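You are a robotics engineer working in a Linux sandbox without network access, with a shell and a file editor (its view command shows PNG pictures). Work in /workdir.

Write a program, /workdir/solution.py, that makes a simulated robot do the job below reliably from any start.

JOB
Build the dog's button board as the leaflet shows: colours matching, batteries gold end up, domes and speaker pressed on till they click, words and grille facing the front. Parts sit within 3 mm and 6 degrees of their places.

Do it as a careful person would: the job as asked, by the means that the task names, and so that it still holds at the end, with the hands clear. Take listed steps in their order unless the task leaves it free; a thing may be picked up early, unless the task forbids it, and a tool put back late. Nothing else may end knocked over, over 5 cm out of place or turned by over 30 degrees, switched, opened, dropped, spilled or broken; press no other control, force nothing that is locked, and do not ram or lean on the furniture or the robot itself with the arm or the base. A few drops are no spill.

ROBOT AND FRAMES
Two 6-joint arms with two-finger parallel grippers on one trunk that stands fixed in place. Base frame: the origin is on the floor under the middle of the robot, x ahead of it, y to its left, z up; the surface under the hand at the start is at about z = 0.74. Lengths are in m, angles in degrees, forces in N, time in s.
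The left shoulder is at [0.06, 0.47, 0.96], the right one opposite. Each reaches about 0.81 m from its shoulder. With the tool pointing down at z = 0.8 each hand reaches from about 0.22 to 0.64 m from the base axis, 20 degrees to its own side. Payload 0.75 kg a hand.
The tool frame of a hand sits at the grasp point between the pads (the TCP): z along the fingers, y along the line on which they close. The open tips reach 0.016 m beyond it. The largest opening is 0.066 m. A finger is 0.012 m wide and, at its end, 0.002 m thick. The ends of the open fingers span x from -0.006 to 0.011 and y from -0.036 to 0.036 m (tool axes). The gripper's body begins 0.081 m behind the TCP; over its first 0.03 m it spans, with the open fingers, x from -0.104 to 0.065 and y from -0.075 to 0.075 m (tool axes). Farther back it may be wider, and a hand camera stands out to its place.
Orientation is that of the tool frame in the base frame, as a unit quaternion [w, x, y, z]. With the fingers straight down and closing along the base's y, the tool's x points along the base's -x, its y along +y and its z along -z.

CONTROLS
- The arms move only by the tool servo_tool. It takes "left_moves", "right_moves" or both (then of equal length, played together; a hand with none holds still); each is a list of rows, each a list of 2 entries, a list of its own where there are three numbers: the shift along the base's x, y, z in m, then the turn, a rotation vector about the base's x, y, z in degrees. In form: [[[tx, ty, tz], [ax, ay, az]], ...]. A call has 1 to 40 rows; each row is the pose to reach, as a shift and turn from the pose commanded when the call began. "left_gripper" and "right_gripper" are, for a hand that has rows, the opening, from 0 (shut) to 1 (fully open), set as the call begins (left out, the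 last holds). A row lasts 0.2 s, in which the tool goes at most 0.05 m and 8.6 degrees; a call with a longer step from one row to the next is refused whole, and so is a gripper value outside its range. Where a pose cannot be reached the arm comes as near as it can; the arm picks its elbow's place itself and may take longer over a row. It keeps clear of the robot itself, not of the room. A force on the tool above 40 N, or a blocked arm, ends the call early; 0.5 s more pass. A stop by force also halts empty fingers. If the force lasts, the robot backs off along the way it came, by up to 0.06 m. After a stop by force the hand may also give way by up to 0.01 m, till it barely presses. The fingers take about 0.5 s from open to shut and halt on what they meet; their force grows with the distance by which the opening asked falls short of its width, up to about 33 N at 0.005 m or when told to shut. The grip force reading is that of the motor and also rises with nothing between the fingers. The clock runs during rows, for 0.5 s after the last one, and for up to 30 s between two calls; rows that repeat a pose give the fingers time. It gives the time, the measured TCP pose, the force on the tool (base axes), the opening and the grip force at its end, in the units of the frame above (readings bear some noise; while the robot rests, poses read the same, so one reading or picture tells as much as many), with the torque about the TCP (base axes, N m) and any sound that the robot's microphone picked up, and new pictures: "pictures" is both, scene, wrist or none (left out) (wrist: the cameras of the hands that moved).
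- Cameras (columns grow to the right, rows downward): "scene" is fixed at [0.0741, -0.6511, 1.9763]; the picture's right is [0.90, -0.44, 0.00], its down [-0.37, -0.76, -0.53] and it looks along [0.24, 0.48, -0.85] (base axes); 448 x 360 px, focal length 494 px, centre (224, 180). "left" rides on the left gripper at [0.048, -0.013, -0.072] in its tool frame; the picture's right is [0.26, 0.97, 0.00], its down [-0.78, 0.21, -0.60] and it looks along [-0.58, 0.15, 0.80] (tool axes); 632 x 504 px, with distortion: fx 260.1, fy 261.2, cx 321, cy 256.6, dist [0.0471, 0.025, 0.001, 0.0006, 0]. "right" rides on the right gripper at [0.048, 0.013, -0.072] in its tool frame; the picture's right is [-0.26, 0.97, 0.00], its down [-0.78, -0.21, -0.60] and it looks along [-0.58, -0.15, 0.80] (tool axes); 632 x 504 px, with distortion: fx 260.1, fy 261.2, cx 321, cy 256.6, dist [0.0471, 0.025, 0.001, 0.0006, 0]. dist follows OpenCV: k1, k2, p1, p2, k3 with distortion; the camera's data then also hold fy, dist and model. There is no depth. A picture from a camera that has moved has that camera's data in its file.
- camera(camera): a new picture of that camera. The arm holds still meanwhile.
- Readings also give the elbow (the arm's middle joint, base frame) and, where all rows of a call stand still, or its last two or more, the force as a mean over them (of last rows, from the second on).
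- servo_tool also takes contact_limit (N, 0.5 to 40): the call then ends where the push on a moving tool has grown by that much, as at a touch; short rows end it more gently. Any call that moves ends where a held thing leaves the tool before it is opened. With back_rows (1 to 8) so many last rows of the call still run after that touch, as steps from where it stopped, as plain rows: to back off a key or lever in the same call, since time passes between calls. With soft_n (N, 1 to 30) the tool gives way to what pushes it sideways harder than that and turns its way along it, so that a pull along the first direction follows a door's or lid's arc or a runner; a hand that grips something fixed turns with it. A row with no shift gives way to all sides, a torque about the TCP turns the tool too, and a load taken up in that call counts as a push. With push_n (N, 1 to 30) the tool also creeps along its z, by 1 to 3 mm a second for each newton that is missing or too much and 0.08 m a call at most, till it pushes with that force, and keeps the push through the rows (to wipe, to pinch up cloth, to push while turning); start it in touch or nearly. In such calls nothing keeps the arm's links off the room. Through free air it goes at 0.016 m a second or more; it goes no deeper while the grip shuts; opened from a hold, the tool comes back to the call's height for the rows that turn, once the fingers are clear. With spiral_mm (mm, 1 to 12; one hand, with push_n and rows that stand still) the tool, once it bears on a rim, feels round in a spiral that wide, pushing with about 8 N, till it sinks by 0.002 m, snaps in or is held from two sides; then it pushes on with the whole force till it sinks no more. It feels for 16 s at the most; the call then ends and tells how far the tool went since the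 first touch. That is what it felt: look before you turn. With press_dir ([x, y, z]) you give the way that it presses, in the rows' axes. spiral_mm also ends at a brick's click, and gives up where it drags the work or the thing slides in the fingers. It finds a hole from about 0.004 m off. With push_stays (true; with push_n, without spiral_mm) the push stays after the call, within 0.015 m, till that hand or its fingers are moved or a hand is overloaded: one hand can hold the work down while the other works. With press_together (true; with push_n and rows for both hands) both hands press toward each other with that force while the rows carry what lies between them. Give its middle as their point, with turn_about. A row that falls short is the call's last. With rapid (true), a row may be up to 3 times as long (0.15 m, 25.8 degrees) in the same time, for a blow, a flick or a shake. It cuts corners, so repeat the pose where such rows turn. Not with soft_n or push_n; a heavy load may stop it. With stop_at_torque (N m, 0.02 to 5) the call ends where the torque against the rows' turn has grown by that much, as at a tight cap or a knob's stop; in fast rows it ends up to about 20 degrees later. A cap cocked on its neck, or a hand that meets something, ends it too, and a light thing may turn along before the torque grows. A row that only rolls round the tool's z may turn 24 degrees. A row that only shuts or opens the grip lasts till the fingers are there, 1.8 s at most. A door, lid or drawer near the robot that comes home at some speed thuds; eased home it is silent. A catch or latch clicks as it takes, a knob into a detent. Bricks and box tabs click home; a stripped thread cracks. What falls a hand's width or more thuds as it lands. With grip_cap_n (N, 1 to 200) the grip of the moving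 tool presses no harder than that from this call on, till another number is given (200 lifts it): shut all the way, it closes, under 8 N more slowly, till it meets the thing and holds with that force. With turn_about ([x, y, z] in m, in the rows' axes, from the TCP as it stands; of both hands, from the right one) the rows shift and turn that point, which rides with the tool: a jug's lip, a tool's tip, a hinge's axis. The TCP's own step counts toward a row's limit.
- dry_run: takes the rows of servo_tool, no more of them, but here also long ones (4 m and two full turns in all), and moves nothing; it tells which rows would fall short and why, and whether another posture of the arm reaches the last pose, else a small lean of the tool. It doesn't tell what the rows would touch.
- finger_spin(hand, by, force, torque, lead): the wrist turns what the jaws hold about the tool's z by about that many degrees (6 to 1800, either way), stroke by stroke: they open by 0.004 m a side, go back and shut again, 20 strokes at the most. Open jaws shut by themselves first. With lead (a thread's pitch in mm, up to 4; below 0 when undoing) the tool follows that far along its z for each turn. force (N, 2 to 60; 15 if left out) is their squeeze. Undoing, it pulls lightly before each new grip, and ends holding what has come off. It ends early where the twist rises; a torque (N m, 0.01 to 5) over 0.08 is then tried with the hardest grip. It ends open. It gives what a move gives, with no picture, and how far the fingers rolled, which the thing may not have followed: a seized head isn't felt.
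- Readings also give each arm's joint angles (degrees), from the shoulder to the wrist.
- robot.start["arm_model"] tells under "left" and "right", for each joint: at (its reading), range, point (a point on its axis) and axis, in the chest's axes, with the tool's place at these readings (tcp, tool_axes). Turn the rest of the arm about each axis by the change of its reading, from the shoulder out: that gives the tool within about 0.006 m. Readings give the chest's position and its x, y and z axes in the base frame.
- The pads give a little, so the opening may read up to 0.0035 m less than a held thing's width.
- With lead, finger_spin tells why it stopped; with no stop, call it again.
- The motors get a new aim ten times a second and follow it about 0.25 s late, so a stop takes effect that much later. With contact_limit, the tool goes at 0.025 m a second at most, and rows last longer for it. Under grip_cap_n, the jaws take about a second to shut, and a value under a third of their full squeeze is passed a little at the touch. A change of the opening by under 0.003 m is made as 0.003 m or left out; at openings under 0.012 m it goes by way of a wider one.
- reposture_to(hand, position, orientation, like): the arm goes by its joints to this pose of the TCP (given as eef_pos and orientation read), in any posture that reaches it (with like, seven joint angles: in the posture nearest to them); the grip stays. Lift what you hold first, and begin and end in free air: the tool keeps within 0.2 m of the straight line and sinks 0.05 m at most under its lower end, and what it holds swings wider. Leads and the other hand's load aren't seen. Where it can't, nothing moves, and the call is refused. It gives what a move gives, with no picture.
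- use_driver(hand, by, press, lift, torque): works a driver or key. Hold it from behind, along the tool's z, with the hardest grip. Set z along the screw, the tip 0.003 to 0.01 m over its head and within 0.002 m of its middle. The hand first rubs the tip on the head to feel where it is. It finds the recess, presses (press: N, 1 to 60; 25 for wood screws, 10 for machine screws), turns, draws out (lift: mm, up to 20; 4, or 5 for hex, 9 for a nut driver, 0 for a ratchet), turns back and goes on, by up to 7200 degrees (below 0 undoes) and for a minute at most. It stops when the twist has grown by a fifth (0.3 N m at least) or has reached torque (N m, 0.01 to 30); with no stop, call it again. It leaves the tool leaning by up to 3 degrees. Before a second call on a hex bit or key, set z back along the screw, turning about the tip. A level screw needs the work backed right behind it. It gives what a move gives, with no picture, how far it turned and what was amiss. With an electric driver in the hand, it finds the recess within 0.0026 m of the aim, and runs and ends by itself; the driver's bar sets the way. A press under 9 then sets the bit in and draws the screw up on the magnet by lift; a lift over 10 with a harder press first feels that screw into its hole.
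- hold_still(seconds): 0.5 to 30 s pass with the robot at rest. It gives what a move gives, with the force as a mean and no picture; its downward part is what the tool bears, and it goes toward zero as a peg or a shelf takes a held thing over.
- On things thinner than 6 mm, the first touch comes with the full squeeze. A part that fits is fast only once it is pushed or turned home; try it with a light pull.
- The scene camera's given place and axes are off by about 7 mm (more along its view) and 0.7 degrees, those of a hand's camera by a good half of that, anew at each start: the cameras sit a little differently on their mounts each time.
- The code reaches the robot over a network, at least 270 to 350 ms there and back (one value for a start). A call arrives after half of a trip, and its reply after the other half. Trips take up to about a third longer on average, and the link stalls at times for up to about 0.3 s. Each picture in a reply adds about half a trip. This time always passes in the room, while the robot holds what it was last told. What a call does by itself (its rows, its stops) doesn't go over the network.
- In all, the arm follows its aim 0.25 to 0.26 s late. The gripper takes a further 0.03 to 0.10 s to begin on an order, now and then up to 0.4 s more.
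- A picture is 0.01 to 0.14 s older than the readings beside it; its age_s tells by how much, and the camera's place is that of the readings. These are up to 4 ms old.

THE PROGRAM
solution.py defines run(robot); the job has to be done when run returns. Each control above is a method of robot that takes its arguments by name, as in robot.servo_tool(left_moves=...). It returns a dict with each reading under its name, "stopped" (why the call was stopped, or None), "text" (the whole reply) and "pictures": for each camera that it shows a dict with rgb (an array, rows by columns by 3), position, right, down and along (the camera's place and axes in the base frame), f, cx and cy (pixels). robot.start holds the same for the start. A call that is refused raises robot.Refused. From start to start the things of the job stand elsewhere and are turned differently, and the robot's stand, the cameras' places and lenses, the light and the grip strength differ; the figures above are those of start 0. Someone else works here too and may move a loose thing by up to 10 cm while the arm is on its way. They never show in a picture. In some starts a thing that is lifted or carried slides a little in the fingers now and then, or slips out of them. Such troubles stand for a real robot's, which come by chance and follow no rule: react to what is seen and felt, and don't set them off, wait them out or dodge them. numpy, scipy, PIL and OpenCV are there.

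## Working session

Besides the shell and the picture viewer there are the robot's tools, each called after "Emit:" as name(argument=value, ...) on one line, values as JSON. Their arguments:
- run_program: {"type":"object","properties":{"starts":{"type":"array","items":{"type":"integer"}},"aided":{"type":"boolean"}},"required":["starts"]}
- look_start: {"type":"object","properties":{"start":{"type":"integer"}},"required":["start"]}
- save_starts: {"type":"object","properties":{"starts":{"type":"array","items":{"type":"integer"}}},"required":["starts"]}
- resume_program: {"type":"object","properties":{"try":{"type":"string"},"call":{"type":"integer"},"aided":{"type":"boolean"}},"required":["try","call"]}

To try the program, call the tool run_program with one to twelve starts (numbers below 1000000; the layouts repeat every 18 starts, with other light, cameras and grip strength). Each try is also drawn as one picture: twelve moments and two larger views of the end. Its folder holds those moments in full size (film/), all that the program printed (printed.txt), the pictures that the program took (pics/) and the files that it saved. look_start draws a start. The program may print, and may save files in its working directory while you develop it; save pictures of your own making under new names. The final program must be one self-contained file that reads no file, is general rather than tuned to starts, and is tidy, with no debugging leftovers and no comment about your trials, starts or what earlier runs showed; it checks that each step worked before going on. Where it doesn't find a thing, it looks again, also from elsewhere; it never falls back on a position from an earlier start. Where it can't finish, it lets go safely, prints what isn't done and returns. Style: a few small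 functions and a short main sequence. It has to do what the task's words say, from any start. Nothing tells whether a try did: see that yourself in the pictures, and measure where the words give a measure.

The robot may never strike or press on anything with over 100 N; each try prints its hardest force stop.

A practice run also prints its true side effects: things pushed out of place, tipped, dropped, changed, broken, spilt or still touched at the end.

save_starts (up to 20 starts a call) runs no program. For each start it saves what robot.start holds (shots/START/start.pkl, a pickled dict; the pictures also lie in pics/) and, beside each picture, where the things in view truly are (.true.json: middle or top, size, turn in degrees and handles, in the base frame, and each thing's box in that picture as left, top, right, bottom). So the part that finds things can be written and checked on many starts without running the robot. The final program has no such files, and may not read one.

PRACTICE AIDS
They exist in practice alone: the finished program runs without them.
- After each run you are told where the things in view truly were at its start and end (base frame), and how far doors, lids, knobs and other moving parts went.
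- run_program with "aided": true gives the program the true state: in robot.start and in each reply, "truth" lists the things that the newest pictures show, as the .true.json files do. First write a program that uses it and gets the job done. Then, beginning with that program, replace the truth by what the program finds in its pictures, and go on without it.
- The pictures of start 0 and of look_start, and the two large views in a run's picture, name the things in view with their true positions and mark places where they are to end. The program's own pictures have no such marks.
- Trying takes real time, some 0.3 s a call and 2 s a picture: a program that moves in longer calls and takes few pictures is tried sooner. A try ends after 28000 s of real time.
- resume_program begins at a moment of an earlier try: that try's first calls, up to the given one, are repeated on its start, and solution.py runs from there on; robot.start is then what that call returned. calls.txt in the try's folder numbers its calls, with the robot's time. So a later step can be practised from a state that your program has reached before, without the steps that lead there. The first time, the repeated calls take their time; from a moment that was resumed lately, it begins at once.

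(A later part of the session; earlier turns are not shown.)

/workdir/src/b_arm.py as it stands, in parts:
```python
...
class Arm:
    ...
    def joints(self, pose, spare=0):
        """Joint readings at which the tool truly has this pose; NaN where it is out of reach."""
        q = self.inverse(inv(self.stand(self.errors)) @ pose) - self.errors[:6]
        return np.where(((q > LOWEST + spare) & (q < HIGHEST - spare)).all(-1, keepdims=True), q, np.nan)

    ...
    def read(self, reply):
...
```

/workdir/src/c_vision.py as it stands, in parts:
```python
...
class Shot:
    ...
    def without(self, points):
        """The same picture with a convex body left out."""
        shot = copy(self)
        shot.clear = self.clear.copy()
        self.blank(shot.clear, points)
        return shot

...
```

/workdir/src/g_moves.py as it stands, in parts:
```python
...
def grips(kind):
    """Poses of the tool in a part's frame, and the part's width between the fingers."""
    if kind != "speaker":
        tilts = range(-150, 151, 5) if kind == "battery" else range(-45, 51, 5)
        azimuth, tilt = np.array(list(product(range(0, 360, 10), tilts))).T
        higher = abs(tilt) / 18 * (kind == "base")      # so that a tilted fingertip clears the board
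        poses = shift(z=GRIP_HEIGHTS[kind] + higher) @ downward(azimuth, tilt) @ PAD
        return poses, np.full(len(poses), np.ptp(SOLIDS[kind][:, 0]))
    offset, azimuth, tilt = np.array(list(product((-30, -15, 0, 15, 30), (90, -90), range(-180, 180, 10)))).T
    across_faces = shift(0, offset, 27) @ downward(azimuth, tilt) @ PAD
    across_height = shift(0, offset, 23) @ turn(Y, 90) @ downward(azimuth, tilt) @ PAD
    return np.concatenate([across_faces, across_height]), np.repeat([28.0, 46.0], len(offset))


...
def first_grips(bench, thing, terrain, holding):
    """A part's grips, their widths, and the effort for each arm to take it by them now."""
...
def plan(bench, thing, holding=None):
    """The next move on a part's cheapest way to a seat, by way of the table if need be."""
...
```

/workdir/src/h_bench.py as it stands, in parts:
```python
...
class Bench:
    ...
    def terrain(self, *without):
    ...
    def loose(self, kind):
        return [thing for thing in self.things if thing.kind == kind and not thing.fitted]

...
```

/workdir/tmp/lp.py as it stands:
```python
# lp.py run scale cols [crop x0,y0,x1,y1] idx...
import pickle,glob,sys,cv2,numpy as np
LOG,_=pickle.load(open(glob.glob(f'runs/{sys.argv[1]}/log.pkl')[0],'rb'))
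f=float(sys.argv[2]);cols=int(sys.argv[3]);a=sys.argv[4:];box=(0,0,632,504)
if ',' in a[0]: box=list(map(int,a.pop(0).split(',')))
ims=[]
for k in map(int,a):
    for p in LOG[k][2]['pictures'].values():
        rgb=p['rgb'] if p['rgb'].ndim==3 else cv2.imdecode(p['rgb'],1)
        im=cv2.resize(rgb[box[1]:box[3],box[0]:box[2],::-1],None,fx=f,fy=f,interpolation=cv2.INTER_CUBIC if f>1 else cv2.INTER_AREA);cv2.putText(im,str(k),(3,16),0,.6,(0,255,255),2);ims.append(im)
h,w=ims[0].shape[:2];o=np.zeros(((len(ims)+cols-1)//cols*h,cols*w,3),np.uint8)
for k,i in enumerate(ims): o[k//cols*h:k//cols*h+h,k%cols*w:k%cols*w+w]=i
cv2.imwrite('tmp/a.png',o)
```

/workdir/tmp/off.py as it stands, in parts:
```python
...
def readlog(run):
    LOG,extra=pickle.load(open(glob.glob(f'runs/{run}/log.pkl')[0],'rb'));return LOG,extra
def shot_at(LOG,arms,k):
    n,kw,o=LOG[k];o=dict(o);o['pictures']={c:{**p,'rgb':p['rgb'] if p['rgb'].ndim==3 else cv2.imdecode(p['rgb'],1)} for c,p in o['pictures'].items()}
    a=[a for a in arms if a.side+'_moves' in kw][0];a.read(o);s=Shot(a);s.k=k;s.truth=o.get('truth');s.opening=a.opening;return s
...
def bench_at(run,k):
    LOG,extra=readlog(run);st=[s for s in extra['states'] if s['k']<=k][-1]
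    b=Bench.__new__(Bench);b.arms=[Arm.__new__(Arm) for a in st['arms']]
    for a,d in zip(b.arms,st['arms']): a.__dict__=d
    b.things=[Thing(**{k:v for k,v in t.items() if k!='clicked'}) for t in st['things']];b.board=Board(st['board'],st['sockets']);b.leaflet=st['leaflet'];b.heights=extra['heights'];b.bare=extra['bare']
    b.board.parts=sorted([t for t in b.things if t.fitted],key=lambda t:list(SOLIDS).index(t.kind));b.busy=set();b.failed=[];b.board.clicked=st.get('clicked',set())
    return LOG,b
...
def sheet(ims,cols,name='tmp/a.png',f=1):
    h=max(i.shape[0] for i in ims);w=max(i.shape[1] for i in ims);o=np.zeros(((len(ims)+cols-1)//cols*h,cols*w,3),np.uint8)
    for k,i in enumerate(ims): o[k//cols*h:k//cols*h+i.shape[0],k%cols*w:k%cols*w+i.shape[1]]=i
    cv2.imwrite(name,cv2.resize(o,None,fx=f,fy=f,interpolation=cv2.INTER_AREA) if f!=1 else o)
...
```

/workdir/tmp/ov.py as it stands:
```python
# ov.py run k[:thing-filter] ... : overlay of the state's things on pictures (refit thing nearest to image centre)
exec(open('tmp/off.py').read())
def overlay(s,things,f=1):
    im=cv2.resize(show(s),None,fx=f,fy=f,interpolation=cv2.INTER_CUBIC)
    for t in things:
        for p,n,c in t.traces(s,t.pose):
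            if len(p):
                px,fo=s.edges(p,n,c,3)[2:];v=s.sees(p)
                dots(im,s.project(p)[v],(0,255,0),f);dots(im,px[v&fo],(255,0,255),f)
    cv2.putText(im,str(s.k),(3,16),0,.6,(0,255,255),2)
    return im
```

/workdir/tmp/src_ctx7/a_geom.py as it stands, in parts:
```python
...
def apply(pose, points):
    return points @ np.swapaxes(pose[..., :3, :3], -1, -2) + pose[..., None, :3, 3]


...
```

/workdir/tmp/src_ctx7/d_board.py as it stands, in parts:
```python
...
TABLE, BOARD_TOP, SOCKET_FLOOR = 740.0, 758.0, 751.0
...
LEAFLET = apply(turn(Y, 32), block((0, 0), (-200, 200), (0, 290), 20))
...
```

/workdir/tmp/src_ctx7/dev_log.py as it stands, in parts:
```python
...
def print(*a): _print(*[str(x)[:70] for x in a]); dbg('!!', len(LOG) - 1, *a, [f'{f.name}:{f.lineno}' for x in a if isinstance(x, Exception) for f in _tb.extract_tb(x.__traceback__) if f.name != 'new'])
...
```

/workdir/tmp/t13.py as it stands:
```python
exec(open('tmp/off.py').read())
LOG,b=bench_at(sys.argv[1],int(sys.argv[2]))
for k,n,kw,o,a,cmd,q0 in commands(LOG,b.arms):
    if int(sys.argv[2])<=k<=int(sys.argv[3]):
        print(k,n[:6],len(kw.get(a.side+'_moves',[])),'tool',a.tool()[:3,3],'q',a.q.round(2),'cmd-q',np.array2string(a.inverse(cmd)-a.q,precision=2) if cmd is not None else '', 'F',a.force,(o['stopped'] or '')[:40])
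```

Emit:
run_program(starts=[4,13,15,16], aided=true)

```text
start 4: the program ran to its end; ended at 1551 s after 981 calls; force stops 0; side effects: none; picture: runs/025_start4/film.png
truly, at the start (base frame, m): button board middle [0.57, 0.09, 0.749], turned -90.0 degrees; red button base middle [0.649, 0.306, 0.75], turned -81.0 degrees; short battery middle [0.359, 0.004, 0.753], turned -69.0 degrees; yellow button base middle [0.457, 0.412, 0.75], turned -82.0 degrees; short battery middle [0.622, 0.391, 0.753], turned 49.0 degrees; blue button base middle [0.54, 0.294, 0.75], turned -134.0 degrees; short battery middle [0.47, 0.251, 0.753], turned -18.0 degrees; green button base middle [0.454, 0.332, 0.75], turned 12.0 degrees; short battery middle [0.359, -0.177, 0.753], turned 64.0 degrees; orange button base middle [0.555, 0.423, 0.75], turned 41.0 degrees; short battery middle [0.361, -0.085, 0.753], turned 78.0 degrees; purple button base middle [0.736, 0.412, 0.75], turned -12.0 degrees; short battery middle [0.384, 0.253, 0.753], turned -90.0 degrees; red dome middle [0.45, -0.22, 0.751], turned -51.0 degrees; yellow dome middle [0.662, -0.219, 0.751], turned -109.0 degrees; blue dome middle [0.484, -0.084, 0.751], turned -91.0 degrees
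truly, at the end (base frame, m): button board middle [0.551, 0.104, 0.749], turned -87.0 degrees; red button base middle [0.566, 0.183, 0.761], turned -89.0 degrees; yellow button base middle [0.569, 0.106, 0.761], turned -76.0 degrees; blue button base middle [0.573, 0.028, 0.761], turned -119.0 degrees; green button base middle [0.487, 0.18, 0.761], turned -8.0 degrees; orange button base middle [0.492, 0.101, 0.761], turned -55.0 degrees; purple button base middle [0.496, 0.024, 0.761], turned -44.0 degrees; red dome middle [0.566, 0.183, 0.778], turned -86.0 degrees; yellow dome middle [0.569, 0.106, 0.778], turned -86.0 degrees; blue dome middle [0.573, 0.028, 0.778], turned -86.0 degrees; green dome middle [0.487, 0.18, 0.778], turned -87.0 degrees; orange dome middle [0.492, 0.101, 0.778], turned -86.0 degrees; purple dome middle [0.496, 0.024, 0.778], turned -87.0 degrees; little speaker middle [0.629, 0.108, 0.774], turned -87.0 degrees; forked post middle [0.525, 0.507, 0.796], turned -92.0 degrees; forked post middle [0.525, 0.567, 0.796], turned -84.0 degrees
fitted [6, 6, 6, 1] calls 982

start 13: the program ran to its end; ended at 1613 s after 979 calls; force stops 0; side effects: none; picture: runs/025_start13/film.png
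truly, at the start (base frame, m): button board middle [0.52, 0.04, 0.749], turned -90.0 degrees; red button base middle [0.587, 0.274, 0.75], turned -116.0 degrees; short battery middle [0.358, 0.292, 0.753], turned -2.0 degrees; yellow button base middle [0.645, 0.386, 0.75], turned 1.0 degrees; short battery middle [0.39, -0.091, 0.753], turned 159.0 degrees; blue button base middle [0.729, 0.306, 0.75], turned -165.0 degrees; short battery middle [0.423, 0.257, 0.753], turned -78.0 degrees; green button base middle [0.484, 0.327, 0.75], turned 84.0 degrees; short battery middle [0.3, 0.116, 0.753], turned 128.0 degrees; orange button base middle [0.572, 0.377, 0.75], turned 7.0 degrees; short battery middle [0.319, 0.007, 0.753], turned 98.0 degrees; purple button base middle [0.389, 0.379, 0.75], turned 21.0 degrees; short battery middle [0.381, 0.071, 0.757], turned 91.0 degrees; red dome middle [0.417, -0.277, 0.751], turned -56.0 degrees; yellow dome middle [0.653, -0.259, 0.751], turned -111.0 degrees; blue dome middle [0.43, -0.159, 0.751], turned -79.0 degrees
truly, at the end (base frame, m): button board middle [0.509, 0.051, 0.749], turned -88.0 degrees; red button base middle [0.525, 0.129, 0.761], turned -136.0 degrees; yellow button base middle [0.527, 0.05, 0.761], turned -95.0 degrees; blue button base middle [0.529, -0.027, 0.761], turned 177.0 degrees; green button base middle [0.446, 0.126, 0.761], turned 60.0 degrees; orange button base middle [0.449, 0.048, 0.761], turned -89.0 degrees; purple button base middle [0.452, -0.03, 0.761], turned -35.0 degrees; red dome middle [0.525, 0.129, 0.778], turned -88.0 degrees; yellow dome middle [0.527, 0.05, 0.778], turned -88.0 degrees; blue dome middle [0.529, -0.027, 0.778], turned -88.0 degrees; green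 dome middle [0.446, 0.126, 0.778], turned -88.0 degrees; orange dome middle [0.449, 0.048, 0.778], turned -90.0 degrees; purple dome middle [0.452, -0.03, 0.778], turned -86.0 degrees; little speaker middle [0.587, 0.053, 0.774], turned -88.0 degrees; forked post middle [0.475, 0.458, 0.796], turned -92.0 degrees; forked post middle [0.475, 0.518, 0.796], turned -84.0 degrees
the green dome is not where it was
fitted [6, 6, 6, 1] calls 980

start 15: the program ran to its end; ended at 1566 s after 913 calls; force stops 0; side effects: none; picture: runs/025_start15/film.png
truly, at the start (base frame, m): button board middle [0.468, 0.102, 0.749], turned -93.0 degrees; red button base middle [0.583, 0.388, 0.75], turned -73.0 degrees; short battery middle [0.421, 0.414, 0.753], turned 62.0 degrees; yellow button base middle [0.387, 0.28, 0.75], turned -105.0 degrees; short battery middle [0.47, 0.465, 0.753], turned 67.0 degrees; blue button base middle [0.485, 0.399, 0.75], turned 36.0 degrees; short battery middle [0.314, 0.352, 0.753], turned -99.0 degrees; green button base middle [0.501, 0.292, 0.75], turned -73.0 degrees; short battery middle [0.261, 0.008, 0.753], turned 102.0 degrees; orange button base middle [0.314, 0.455, 0.75], turned 63.0 degrees; short battery middle [0.31, -0.019, 0.757], turned 123.0 degrees; purple button base middle [0.386, 0.363, 0.75], turned -90.0 degrees; short battery middle [0.27, 0.093, 0.753], turned -140.0 degrees; red dome middle [0.358, -0.211, 0.751], turned -90.0 degrees; yellow dome middle [0.604, -0.197, 0.751], turned -136.0 degrees; blue dome middle [0.384, -0.112, 0.751], turned -85.0 degrees
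truly, at the end (base frame, m): button board middle [0.467, 0.101, 0.749], turned -93.0 degrees; red button base middle [0.489, 0.179, 0.761], turned -95.0 degrees; green button base middle [0.411, 0.183, 0.761], turned -98.0 degrees; red dome middle [0.489, 0.179, 0.778], turned -92.0 degrees; yellow dome middle [0.485, 0.1, 0.778], turned -93.0 degrees; blue dome middle [0.48, 0.022, 0.778], turned -94.0 degrees; green dome middle [0.411, 0.183, 0.778], turned -93.0 degrees; orange dome middle [0.407, 0.104, 0.778], turned -94.0 degrees; purple dome middle [0.403, 0.026, 0.778], turned -92.0 degrees; little speaker middle [0.272, -0.124, 0.754], turned -81.0 degrees; forked post middle [0.425, 0.507, 0.796], turned -92.0 degrees; forked post middle [0.425, 0.567, 0.796], turned -84.0 degrees; forked post middle [0.53, 0.508, 0.796], turned -95.0 degrees; blue tube middle [0.38, 0.657, 0.786], turned -78.0 degrees; battery box middle [0.39, -0.315, 0.75], turned -20.0 degrees; forked post middle [0.53, 0.568, 0.796], turned -87.0 degrees
something is in the way at the green dome
Stopped, as not every speaker could be fitted. Not fitted: {'base': 0, 'battery': 0, 'dome': 0, 'speaker': 1}
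fitted [6, 6, 6, 0] calls 914

start 16: the program ran to its end; ended at 533 s after 291 calls; force stops 0; side effects: none; picture: runs/025_start16/film.png
truly, at the start (base frame, m): button board middle [0.52, 0.047, 0.749], turned -92.0 degrees; red button base middle [0.598, 0.227, 0.75], turned -90.0 degrees; short battery middle [0.39, 0.259, 0.753], turned -21.0 degrees; yellow button base middle [0.463, 0.306, 0.75], turned 21.0 degrees; short battery middle [0.356, 0.322, 0.753], turned -174.0 degrees; blue button base middle [0.607, 0.336, 0.75], turned -34.0 degrees; short battery middle [0.327, 0.114, 0.753], turned 142.0 degrees; green button base middle [0.513, 0.227, 0.75], turned -90.0 degrees; short battery middle [0.335, -0.105, 0.753], turned -45.0 degrees; orange button base middle [0.403, 0.422, 0.75], turned -68.0 degrees; short battery middle [0.41, 0.201, 0.753], turned -9.0 degrees; purple button base middle [0.758, 0.353, 0.75], turned 80.0 degrees; short battery middle [0.364, -0.291, 0.753], turned 33.0 degrees; red dome middle [0.432, -0.246, 0.751], turned -68.0 degrees; yellow dome middle [0.611, -0.258, 0.751], turned -113.0 degrees; blue dome middle [0.427, -0.134, 0.751], turned -102.0 degrees
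truly, at the end (base frame, m): button board middle [0.52, 0.047, 0.749], turned -92.0 degrees; red button base middle [0.54, 0.125, 0.761], turned -102.0 degrees; short battery middle [0.39, 0.259, 0.753], turned -21.0 degrees; yellow button base middle [0.537, 0.047, 0.761], turned -1.0 degrees; short battery middle [0.356, 0.322, 0.753], turned -174.0 degrees; blue button base middle [0.534, -0.031, 0.761], turned -96.0 degrees; short battery middle [0.327, 0.114, 0.753], turned 142.0 degrees; green button base middle [0.464, 0.128, 0.761], turned -101.0 degrees; short battery middle [0.335, -0.105, 0.753], turned -45.0 degrees; orange button base middle [0.46, 0.05, 0.761], turned -120.0 degrees; short battery middle [0.41, 0.201, 0.753], turned -9.0 degrees; purple button base middle [0.808, 0.37, 0.75], turned 80.0 degrees; short battery middle [0.364, -0.291, 0.753], turned 33.0 degrees; red dome middle [0.432, -0.246, 0.751], turned -68.0 degrees; yellow dome middle [0.611, -0.258, 0.751], turned -113.0 degrees; blue dome middle [0.427, -0.134, 0.751], turned -102.0 degrees
the fingers missed the purple base
Stopped, as not every base could be fitted. Not fitted: {'base': 1, 'battery': 6, 'dome': 6, 'speaker': 1}
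fitted [5, 0, 0, 0] calls 292
```

```bash
cd /workdir; echo 15; sed -n '/review.*dome/,$p' runs/025_start15/dbg.txt | grep -v "dome\|fit .* board" | cut -c1-230 | head -40; echo; echo 16; head -40 runs/025_start16/dbg.txt | cut -c1-260
```

```text
15
    word True 0.0
    word False 0.0
    word True -1.0
    word False 0.0
    word True -1.5
    word True 0.0
    grille 846 False [-0. -0.  1.] [1.  0.2 0. ]
  update 855 4 [6, 6, 6, 0] [] cpu 79
  update 904 24 [6, 6, 6, 1] [('white speaker', array([ 271.3, -122.5,  754. ]), np.float64(0.0))] cpu 86
    grille 912 False [-0. -0.  1.] [1.  0.2 0. ]

16
  update 74 34 [6, 6, 6, 1] [] cpu 40
## 74 purple base out left (747,362) az-10 t40 J3 52 -> (453,-19) az-62 t40 J3 79 FINAL 3.2 lean 0.0 cpu 44
    fit 77 purple base [82.] [-0.7  1.2  0.   0.   0.   0. ]
    descend 86 True J3 53.0 [-1.4 -0.2 25.3] [-1.  -0.2 20.8] [-0.3 -0.2 18.7] [ 0.2 -0.1 14.7] [-0.5 -0.1 10.4] [-0.3  0.1  6.1] [ 0.9 -1.3  2.8] [ 0.6 -0.8 -0.2] rot [ 0.  -0.6 -0.3] Fz 2.1 open 65.9
!! 87 the fingers missed the purple base ['fit_all:1557', 'advance:1508', 'transfer:1436', 'pick:1307']
  update 98 4 [6, 6, 6, 1] [] cpu 45
## 98 blue base out left (597,342) az10 t35 J3 95 -> (531,-22) az-52 t35 J3 51 FINAL 3.1 lean 0.0 cpu 46
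    fit 100 blue base [75.] [-0.2  0.5  0.   0.   0.   0. ]
    descend 108 True J3 96.0 [-1.3 -0.3 22.1] [-1.1  0.1 18.2] [-0.5 -0.5 14.4] [-0.1 -0.3 11.6] [-0.   0.2  7.3] [0.  0.7 3.1] [-0.4  1.  -0.6] rot [-0.  -0.5  0.1] Fz 1.6 open 65.9
    fit 111 blue base [89.] [ 0.6  0.8  0.8  0.3 -1.8  0. ]
    fit 113 blue base [77.] [ 0.3  0.4 -0.2  0.3 -0.6  0. ]
    fit 113 board [98.] [ 0.1 -0.2 -0.2  0.   0.   0.1]
    descend 123 True J3 48.0 [-1.8 -1.6 26.1] [-0.7 -1.1 20.4] [-0.1 -0.4 18. ] [-0.3 -0.  14.7] [-0.3  0.2 10.5] [0.3 0.3 5.9] [0.  0.4 2.7] [-0.1  0.7 -1.6] [ 0.2  0.5 -4.9] [ 0.4  0.6 -6.2] rot [ 0.2 -0.4  0. ] Fz 3.3 open 52.6
    push 124 [9] went [-0.8 -0.1 -0.9] [0.2 0.1 0.1] Fz [10.4, 5.2] F [18.7 -1.3 10.4] 
    PUT 125 blue base {} [-0.4  0.5 -0.1] [ 0.4 -0.3  0.1]
    fit 132 board [100.] [-0.3  0.8  0.1  0.   0.  -0.2]
    fit 132 blue base [93. 94.] [-0.8  0.9  0.7 -0.6 -0.1  0. ]
    measure 132 blue base True [-0.8  0.9  0.7 -0.6 -0.1  0. ] None true [534. -31. 761.] [-96.0] board [520.  47. 749.] [-92.0]
   => fitted True None
## 132 orange base out left (397,420) az-90 t-20 J3 119 -> (453,50) az-142 t-20 J3 48 FINAL 2.6 lean 0.0 cpu 48
    fit 134 orange base [100.] [ 0.4 -0.1  0.   0.   0.   0. ]
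    descend 141 True J3 119.0 [-1.7  0.5 20. ] [-1.2  0.6 15.5] [-0.2 -0.1 12. ] [ 0.  -0.4  8.2] [-0.4 -0.3  4.1] [-0.3 -0.  -0.2] rot [-0.   0.2  0.3] Fz 2.5 open 65.7
    fit 144 orange base [100.] [ 0.9  0.4  0.6 -0.5 -0.5  0. ]
    fit 146 orange base [100.] [-0.3  0.6  0.   0.4  0.  -0. ]
    fit 146 board [97.] [-0.1 -0.3 -0.2  0.   0.   0.1]
    descend 155 True J3 48.0 [-1.6 -0.9 24.6] [-2.5 -0.7 18. ] [ 0.4 -0.4 15.1] [ 0.1 -0.1 11.2] [1.  0.  8.3] [-0.2  0.1  2.9] [0.3 0.2 1.2] [-0.2  0.4 -2.9] [-0.8  0.1 -6.2] rot [ 0.1 -0.3  0.1] Fz 4.0 open 52.8
    push 156 [9] went [ 0.1 -0.2 -0.6] [-0.1  0.1 -0.2] Fz [15.4, 9.4] F [ 7.5 -0.7 15.4] 
    PUT 157 orange base {} [-0.7 -0.1  0.2] [ 0.  -0.3 -0.1]
    fit 164 board [97. 98.] [-0.1 -0.2 -0.2  0.   0.  -0.1]
    fit 164 orange base [100.  92.] [-0.7  0.5  1.5 -0.9  0.5  0. ]
    measure 164 orange base True [-0.7  0.5  1.5 -0.9  0.5  0. ] None true [460.  50. 761.] [-120.0] board [520.  47. 749.] [-92.0]
   => fitted True None
## 164 yellow base out left (456,312) az-20 t20 J3 118 -> (535,53) az-42 t20 J3 54 FINAL 2.2 lean 0.0 cpu 49
    fit 166 yellow base [95.] [0.3 0.7 0.  0.  0.  0. ]
    descend 174 True J3 119.0 [-2.1 -0.1 21.7] [-1.3  0.6 17.7] [-0.8  0.3 14. ] [ 0.3 -1.6 10. ] [0.4 0.  6.5] [-0.6  0.2  2.2] [-0.3  0.3 -0.1] rot [-0.1 -0.3  0.3] Fz 2.8 open 65.8
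    fit 177 yellow base [85.] [ 0.   0.9  0.7 -0.  -1.8 -0. ]
    fit 179 yellow base [75.] [-0.3  0.4  0.2 -0.   0.1 -0. ]
    fit 179 board [93.] [ 0.2  0.6  0.   0.   0.  -0.2]
    descend 190 True J3 52.0 [-1.6  0.2 24.6] [-2.7 -0.4 17.6] [ 0.4 -0.3 16.1] [ 0.5 -0.1 12.3] [ 1.  -0.   9.4] [ 0.1 -0.   4.8] [0.2 0.1 1.1] [-0.4  0.1 -3.3] [-0.4  0.2 -5.6] [-0.4  0.2 -5.9] [ 0.2  0.1 -6.5] rot [-0.3 -0.4  0.2] Fz 7.7 open 52.6
    push 191 [9] went [-1.1  0.1  0.1] [-0.1 -0.  -0.4] Fz [10.8, 5.4] F [ 3.5  0.3 10.8] 
```

```bash
cd /workdir; for s in 4 13; do echo == $s; sed -n '/## .* speaker/,$p' runs/025_start$s/dbg.txt | grep -v "dome\|fit .* board" | cut -c1-250 | head -40; done; grep -h "RIM\|!!\|RECARRY\|REPLAN\|BOARDLOST" runs/025_*/dbg.txt | cut -c1-200
```

```text
== 4
## 915 white speaker out left (404,-79) az-88 t30 J3 55 -> (622,148) az-87 t33 J3 50 FINAL 3.7 lean 9.0 cpu 92
    fit 918 white speaker [86.] [ 0.3 -2.7  0.   0.   0.   0.3]
    descend 926 True J3 54.0 [-1.   0.9 19.9] [-0.9  0.7 17.7] [-0.1 -1.1 15.1] [0.1 0.5 9.8] [0.  0.6 7.9] [0.6 0.2 3.6] [-0.6 -0.2 -1. ] rot [-0.1  0.1 -0. ] Fz 1.5 open 41.8
    fit 929 white speaker [98.] [ 0.1 -0.9 -0.6  0.3  0.3  0.7]
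    fit 931 white speaker [100.] [ 0.3  0.3  0.   0.1 -0.1  0. ]
    descend 939 True J3 50.0 [-1.1  2.6 24.8] [-0.6  0.6 20.6] [-1.  -0.6 17.3] [-0.4 -0.6 14.5] [ 0.1 -0.5  9.7] [-0.5  0.   3.2] [-0.2  0.   1.2] [-0.3  0.3 -1.9] rot [-0.2 -0.1  0.1] Fz 0.8 open 27.2
    slide 940 [-0.2  4.5] [-1.3  0.4 -2.1 -0.2  0.4 -0.4] [ 6.5 -3.8  0.6]
    slide 941 [-4.5 -0.2] [-1.2  1.7  0.4 -0.7  1.   0.4] [ 5.1 -3.  -1.1]
    push 942 [6] went [-1.3  1.1 -3.2] [0.  0.4 0.6] Fz [11.1, 8.2] F [15.8  2.4 11.1] 
    PUT 943 white speaker {} [-4.7  2.   0.1] [-1.1  1.7  0.7]
    fit 950 white speaker [80. 97.] [-0.8 -0.6  2.9  0.8 -0.6  0.6]
    measure 950 white speaker True [-0.8 -0.6  2.9  0.8 -0.6  0.6] high 
   => fitted False high
## 950 white speaker high left (620,151) az-86 t39 J3 45 -> (617,152) az-86 t37 J3 55 FINAL 4.7 lean 9.0 cpu 93
    descend 961 False J3 48.0 [-1.  -0.5 27.2] [-0.5 -0.2 23.1] [-0.4 -0.2 17.1] [-0.8 -0.2 12.7] [-0.5 -0.2 10.8] [ 0.3 -0.2  7. ] [ 0.6 -0.2  3.4] [ 0.7 -0.   0.5] [ 1.5  0.2 -0.1] [ 1.8  0.3 -0.4] rot [-0.4 -0.8  0.2] Fz 13.2 open 0.0
      heard 963 snap
    push 963 [8, 14, 20, 25, 30, 34] went [-1.8 -0.  -0.5] [-0.1  0.3 -0. ] Fz [13.9, 17.8, 7.8] F [17.4  0.3 17.8] 
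    fit 969 white speaker [100. 100.] [ 2.5 -0.3 -0.9 -0.1 -1.  -0.3]
    measure 969 white speaker True [ 2.5 -0.3 -0.9 -0.1 -1.  -0.3] None 
   => fitted True None
  review 969 speaker
    fit 974 white speaker [100.] [ 0.4 -0.1 -1.6  0.5  0.2  0.2]
    measure 974 white speaker True [ 0.4 -0.1 -1.6  0.5  0.2  0.2] None 
    word True 1.0
    word True 0.0
    word True 0.0
    word True 0.0
    word True 0.0
    word True 0.0
== 13
## 834 white speaker out right (346,-172) az124 t40 J3 107 -> (371,-184) az-160 t-50 J3 134 stage 11.7 lean 90.0 cpu 78
    fit 836 white speaker [78.] [-0.   0.3  0.  -0.   0.   0. ]
    descend 844 True J3 107.0 [-1.4 -0.9 22.1] [-0.2 -0.5 18.9] [-0.4  0.5 14.3] [-0.1  0.2 10.7] [-0.3  0.3  6.5] [0.3 0.1 2.3] [0.3 0.1 0.1] rot [0.1 0.1 0.4] Fz 2.5 open 59.5
    fit 847 white speaker [93.] [-1.4  0.9 -0.  -0.3 -0.1  0.4]
    fit 849 white speaker [95.] [-1.4  0.1 -0.6  0.1  0.2 -0.2]
    descend 860 False J3 134.0 [-2.2  1.1 24.1] [-0.6  0.9 21.9] [ 0.3 -0.9 18.9] [-0.  -0.5 14.7] [-0.  -0.5  9.7] [0.3 0.7 6.4] [0.3 0.3 2.4] [-0.1  0.3 -1.3] [ 0.4  0.1 -1.4] [ 0.7 -0.4 -1.4] [ 1.5 -0.6 -1.4] rot [ 0.7 -1.4  0.4] Fz 14.7 open 45.0
    PUT 860 white speaker {} [ 1.5 -0.6 -1.4] [ 0.7 -1.4  0.4]
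    fit 865 white speaker [55.] [ 1.2 -0.2  0.   0.  -0.   0.7]
   => fitted False out
    fit 867 white speaker [54.] [-1.   1.   0.   0.  -0.   0.1]
    grille 867 True [-0.9 -0.4  0. ] [ 0.4 -0.9 -0. ]
## 867 white speaker out right (386,-191) az111 t50 J3 107 -> (368,-176) az-70 t-40 J3 111 stage 10.4 lean 0.0 cpu 81
    fit 869 white speaker [94.] [ 1.2  2.1  0.  -0.  -0.  -0.8]
    descend 877 True J3 108.0 [-1.3 -0.8 21. ] [-0.3 -0.2 18. ] [-0.1 -0.  13.9] [-0.2 -0.2 10.5] [0.2 0.5 6.5] [-0.5  0.7  2.3] [-0.7  0.5 -1. ] rot [ 0.2 -0.   0.2] Fz 2.7 open 41.8
    fit 880 white speaker [97.] [-0.5 -0.7  0.2  0.3  0.   0.2]
    fit 882 white speaker [72.] [-0.5  1.  -1.3 -0.1 -0.7 -0. ]
    descend 892 False J3 110.0 [-3.5  1.8 21.3] [-1.8  1.1 16.7] [-0.2 -1.  13. ] [ 0.6 -1.2  9.8] [ 1.1 -1.5  7.1] [ 1.2 -0.9  2.8] [1.1 0.1 1.4] [1.9 0.9 0. ] [ 2.   1.  -0.2] [ 2.1  0.9 -0.2] rot [ 0.9 -0.4 -0.4] Fz 18.5 open 27.0
    PUT 892 white speaker {} [ 2.1  0.9 -0.2] [ 0.9 -0.4 -0.4]
    fit 897 white speaker [88.] [ 1.5  0.2  0.   0.   0.  -0.3]
   => fitted False out
## 897 white speaker out left (354,-133) az-70 t30 J3 50 -> (583,90) az-88 t27 J3 49 FINAL 3.4 lean 9.0 cpu 81
    fit 900 white speaker [87.] [-0.2 -0.5  0.   0.   0.  -0.1]
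    descend 909 True J3 50.0 [-0.9 -0.7 28.1] [-0.2 -0.6 23.8] [-0.5 -0.6 20.7] [ 0.  -0.2 15.9] [-0.7 -0.3 12.6] [-0.1  0.8  8.3] [0.3 1.2 3.6] [ 0.3 -0.4  0.3] rot [-0.1 -0.2  0.2] Fz 1.8 open 41.5
    fit 912 white speaker [89.] [ 0.3 -1.4 -0.1 -0.4  0.1 -0. ]
    fit 914 white speaker [97.] [ 0.2  1.3  0.6  0.2 -0.  -0.1]
    descend 922 True J3 50.0 [-1.3  1.1 23.3] [-0.7  1.1 19.6] [-0.2  0.2 16.4] [-0.2 -0.1 11.8] [-0.2  0.1  7.8] [ 0.4 -0.1  4. ] [ 0.1 -0.1  0.2] [-0.4 -0.2 -2.6] rot [-0.2  0.2 -0.2] Fz 1.7 open 27.0
    slide 923 [ 0.2 -4.5] [ 1.1 -3.  -1.1  0.2 -1.3  0. ] [ 3.4 -0.6  2.3]
    slide 924 [-4.5 -0.2] [-2.4  0.3 -0.3 -0.4  1.2  0.3] [ 3.3 -0.2  1.2]
    push 925 [6] went [-0.3  0.7 -0.9] [0.  0.2 0.5] Fz [8.7, 6.0] F [ 2.8 -0.7  8.7] 
    RIM 926 white speaker {} [-0.  -2.4  2.1] [-0.3  0.3  0.6]
    fit 929 white speaker [94.] [-0.1 -0.6  1.  -1.2 -0.1  0.2]
    descend 938 True J3 48.0 [-2.2  1.1 24. ] [-0.8  0.7 18.8] [-0.3  0.6 17.1] [ 0.1  0.5 15. ] [ 0.5  0.3 11. ] [-0.3 -0.1  6.4] [0.1 0.  3. ] [ 0.4  0.  -1. ] [ 0.5 -0.  -3.7] rot [-0.2  0.  -0.2] Fz 2.4 open 27.0
    slide 939 [ 0.2 -4.5] [ 0.4 -2.3 -1.7  0.  -0.8  0. ] [3.1 1.4 6.2]
    slide 940 [-4.5 -0.2] [-2.1  0.5 -0.6 -0.3  0.9  0. ] [-1.1  2.4  0.6]
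    push 941 [6] went [-0.4  0.7 -1.5] [ 0.2 -0.2  0.1] Fz [9.0, 3.9] F [10.2  0.   9. ] 
    PUT 942 white speaker {} [-0.2 -1.8 -0.6] [-0.2 -0.  -0.1]
    fit 949 white speaker [73. 98.] [-0.2  0.3  1.6  1.5 -0.8  0.6]
    measure 949 white speaker True [-0.2  0.3  1.6  1.5 -0.8  0.6] high 
   => fitted False high
## 949 white speaker high left (586,92) az-87 t39 J3 48 -> (583,92) az-88 t37 J3 57 FINAL 4.6 lean 9.0 cpu 82
    RECARRY 127
    REPLAN 127 True 1.2048226206729795
!! 621 the green dome is not where it was ['fit_all:1557', 'advance:1508', 'transfer:1436', 'pick:1298']
    RIM 926 white speaker {} [-0.  -2.4  2.1] [-0.3  0.3  0.6]
!! 565 something is in the way at the green dome ['fit_all:1557', 'advance:1508', 'transfer:1436', 'pick:1304']
!! 912 Stopped, as not every speaker could be fitted. Not fitted: {'base': 0, 'battery': 0, 'dome': 0, 'speaker': 1} []
!! 87 the fingers missed the purple base ['fit_all:1557', 'advance:1508', 'transfer:1436', 'pick:1307']
!! 290 Stopped, as not every base could be fitted. Not fitted: {'base': 1, 'battery': 6, 'dome': 6, 'speaker': 1} []
```

```bash
cd /workdir; python3 tmp/t13.py 025_start16 76 91 | cut -c1-200; python3 - <<'E'
exec(open('tmp/off.py').read())
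LOG,_=readlog('025_start16')
for k in range(70,100):
    o=LOG[k][2]
    if o.get('pictures'): print(k,[np.array(t['centre'])*1000 for t in o['truth'] if 'purple button' in t['name']],o['clock'])
print([ (k,LOG[k][2]['left_opening'],LOG[k][2]['left_gripper_force'],LOG[k][2].get('heard')) for k in range(84,91)])
E
python3 tmp/lp.py 025_start16 0.7 3 77 92 94 96 98
```

```text
76 servo_ 18 tool [753.8 361.5 811.5] q [-10.4  59.8  48.1   2.   30.4   0.9] cmd-q [-0.03 -0.48 -0.08 -0.76 -0.46  0.59] F [ 2.7 -0.5  1.9] 
77 servo_ 4 tool [753.6 360.6 810.7] q [-10.4  59.9  48.    1.5  30.4   1. ] cmd-q [ 0.03 -1.19 -0.18 -0.2  -0.41  0.43] F [1.4 0.  0.2] 
78 servo_ 1 tool [750.9 362.  797.1] q [-10.4  60.3  50.    1.6  27.7   1.1] cmd-q [ 0.24 -0.59  0.21 -0.65 -0.45  0.67] F [ 2.7 -1.   1.5] 
79 repost 0 tool [749.4 362.7 791.6] q [-10.3  60.5  50.7   1.6  27.    1.2] cmd-q [ 0.09 -0.53  0.1  -0.61 -0.55  0.64] F [2.7 0.4 1.6] 
80 repost 0 tool [748.9 362.8 787.1] q [-10.3  60.7  51.4   1.4  25.8   1.3] cmd-q [ 0.07 -0.49 -0.24 -0.42 -0.13  0.52] F [ 2.3 -1.2  2. ] 
81 repost 0 tool [749.1 362.8 785. ] q [-10.3  61.   51.3   1.6  25.6   1.1] cmd-q [ 0.09 -0.54  0.21 -0.51 -0.76  0.76] F [ 1.6 -0.2  2.3] 
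82 repost 0 tool [748.9 362.9 781. ] q [-10.3  61.4  51.3   1.6  25.1   1.1] cmd-q [ 0.09 -0.68  0.52 -0.5  -0.97  0.78] F [ 1.2 -1.1  1.9] 
83 repost 0 tool [747.3 363.2 776.7] q [-10.3  61.4  52.1   1.6  24.3   1. ] cmd-q [ 0.1  -0.49  0.07 -0.57 -0.68  0.87] F [ 2.  -0.2  0.9] 
84 repost 0 tool [746.7 363.4 772.4] q [-10.3  61.8  52.3   1.6  23.8   1.2] cmd-q [ 0.08 -0.59  0.23 -0.49 -0.87  0.71] F [1.3 0.6 1.8] 
85 repost 0 tool [747.  362.  769.1] q [-10.3  62.   52.8   0.7  22.4   2.3] cmd-q [ 0.1  -0.57  0.02  0.26 -0.07 -0.35] F [1.9 0.2 2.6] 
86 repost 0 tool [746.3 362.6 766.1] q [-10.3  62.2  52.9   0.7  22.2   2.4] cmd-q [ 0.05 -0.47 -0.18  0.75  0.07 -0.69] F [ 2.2 -1.2  2.1] 
87 servo_ 4 tool [745.2 363.7 764.6] q [-10.3  62.3  53.    1.3  22.5   1.8] cmd-q [ 0.04 -1.1  -0.4   0.17 -0.18 -0.11] F [2.5 0.  0.9] 
88 repost 0 tool [744.3 364.  762.9] q [-10.2  62.3  53.1   1.   22.6   1.9] cmd-q [-0.04 -1.4  -0.    0.25 -0.12 -0.09] F [ 5.6 -0.8 -1.1] 
89 servo_ 3 tool [743.5 365.2 762.2] q [-10.3  62.2  53.4   2.   22.6   1.2] cmd-q [-0.   -1.56 -0.33 -0.8  -0.06  0.63] F [-5.1  1.   0.8] 
90 servo_ 5 tool [741.6 365.7 799.2] q [-10.3  58.1  53.7   2.5  27.5   0.6] cmd-q [ 0.03 -3.55  0.8  -0.38 -0.64  0.43] F [11.  -1.3 -3.7] 
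91 servo_ 6 tool [701.  370.8 894.4] q [-10.5  55.6  33.6   2.6  69.1  -0.6] cmd-q [-0.19 -0.6  -0.71  0.16  0.04 -0.25] F [-14.1   3.1  -0.2] 
70 [array([758., 353., 750.])] 154.4
72 [array([758., 353., 750.])] 158.2
74 [array([758., 353., 750.])] 162.5
77 [array([758., 353., 750.])] 201.5
92 [array([808., 370., 750.])] 220.4
94 [array([808., 370., 750.])] 224.4
96 [array([808., 370., 750.])] 228.7
98 [array([808., 370., 750.])] 233.0
[(84, 0.0659, 0.1, None), (85, 0.0659, 0.1, None), (86, 0.0659, 0.0, None), (87, 0.0, 24.0, None), (88, 0.0, 24.2, None), (89, 0.0659, 0.0, None), (90, 0.0659, 0.0, None)]
```

View /workdir/tmp/a.png

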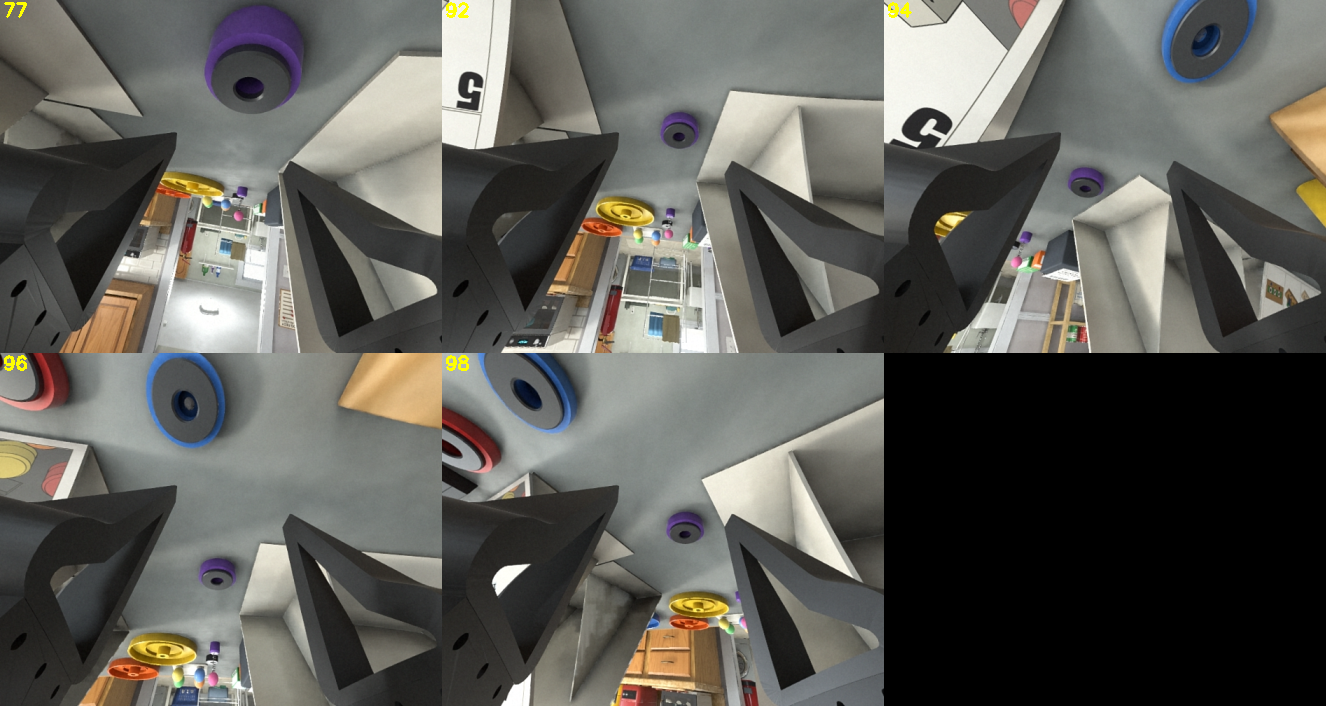

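```bash
cd /workdir; sed -i 's/range(-45, 51, 5)$/range(-45, 61, 5)/' src/g_moves.py; grep -n "range(-45" src/g_moves.py; cat > tmp/t25.py <<'E'
exec(open('tmp/ov.py').read())
def hm(b,t,name='tmp/a.png'):
    h=b.terrain(t).heights;im=cv2.applyColorMap(np.uint8(np.clip((h-TABLE)*3,0,255)),cv2.COLORMAP_JET);im[b.bare&(h<=TABLE)]=200
    for p in t.solid: im[int((p[0]-100)/2),int((p[1]+660)/2)]=(255,0,255)
    return cv2.resize(im[::-1,::-1],None,fx=1.5,fy=1.5,interpolation=cv2.INTER_NEAREST)
if __name__=='__main__':
  LOG,b=bench_at('025_start16',10**6);t=b.loose('base')[0];print(t.middle)
  m=plan(b,t);print(m.cost,m.final,m.arm.side,m.arm.joints(t.pose@m.grip),m.grip[:3,2]);i1=hm(b,t)
  LOG,b=bench_at('025_start15',10**6)
  S=[shot_at(LOG,b.arms,k).without(apply(b.leaflet,LEAFLET)) for k in range(856,905) if LOG[k][2].get('pictures')]
  LOG,b=bench_at('025_start15',700);t=b.loose('speaker')[0];print(t.pose);old=[x for x in b.things]
  LOG,b=bench_at('025_start15',10**6);b.things.append(t)
  T=b.terrain(t);poses,w,tk=first_grips(b,t,T,None);print('take',[np.isfinite(x).sum() for x in tk],tk.min())
  m=plan(b,t);print(m.cost,m.final,m.arm.side)
  sheet([i1,hm(b,t)],1)
E
python3 tmp/t25.py
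```

```text
28:        tilts = range(-150, 151, 5) if kind == "battery" else range(-45, 61, 5)Traceback (most recent call last):
  File "/workdir/tmp/t25.py", line 7, in <module>
    LOG,b=bench_at('025_start16',10**6);t=b.loose('base')[0];print(t.middle)
                                          ~~~~~~~~~~~~~~~^^^
IndexError: list index out of range
```

View /workdir/tmp/a.png

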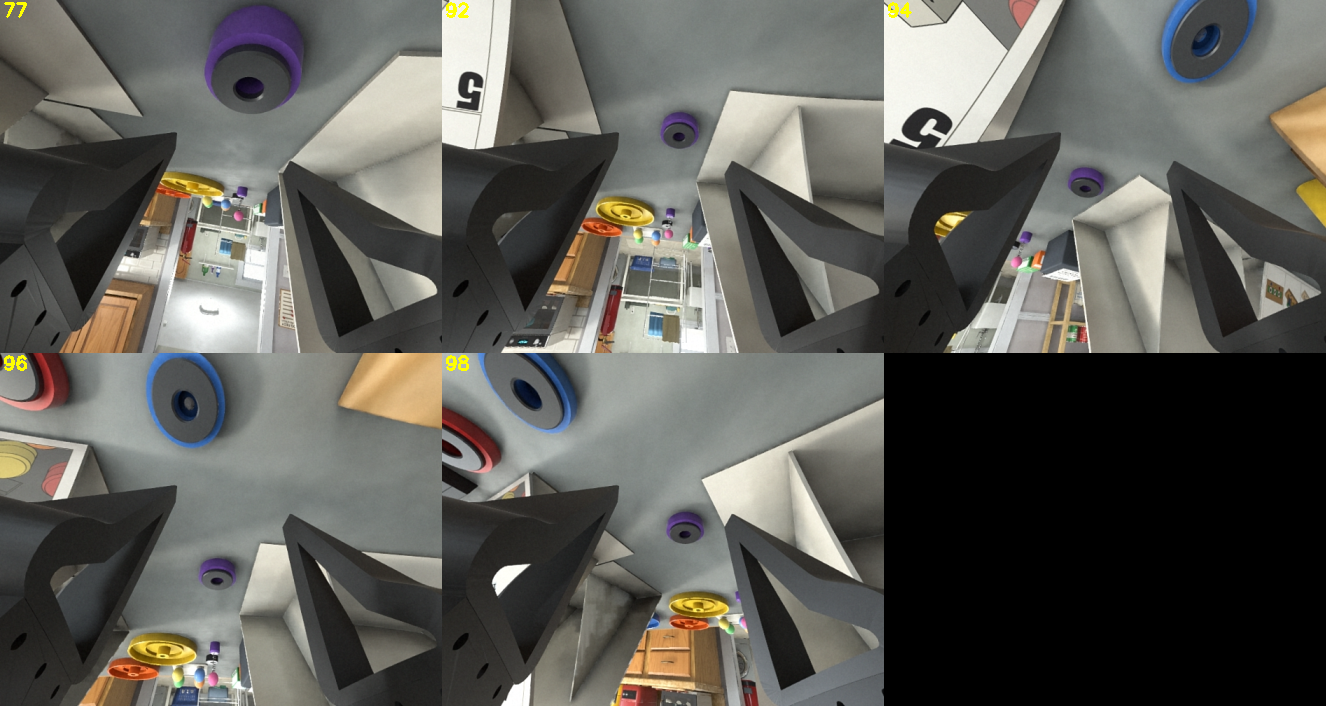

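```bash
cd /workdir; sed -i "s/LOG,b=bench_at('025_start16',10\*\*6);t=b.loose('base')\[0\]/LOG,b=bench_at('025_start16',240);t=[t for t in b.loose('base') if t.colour=='purple'][0]/" tmp/t25.py; python3 tmp/t25.py
```

```text
[803.6 380.3 750.5]
inf True left [nan nan nan nan nan nan] [-0.7  0.  -0.7]
[[  -0.     0.2    1.   249. ]
 [  -0.    -1.     0.2 -126.4]
 [   1.     0.     0.   754. ]
 [   0.     0.     0.     1. ]]
take [np.int64(0), np.int64(0)] inf
inf True left
```

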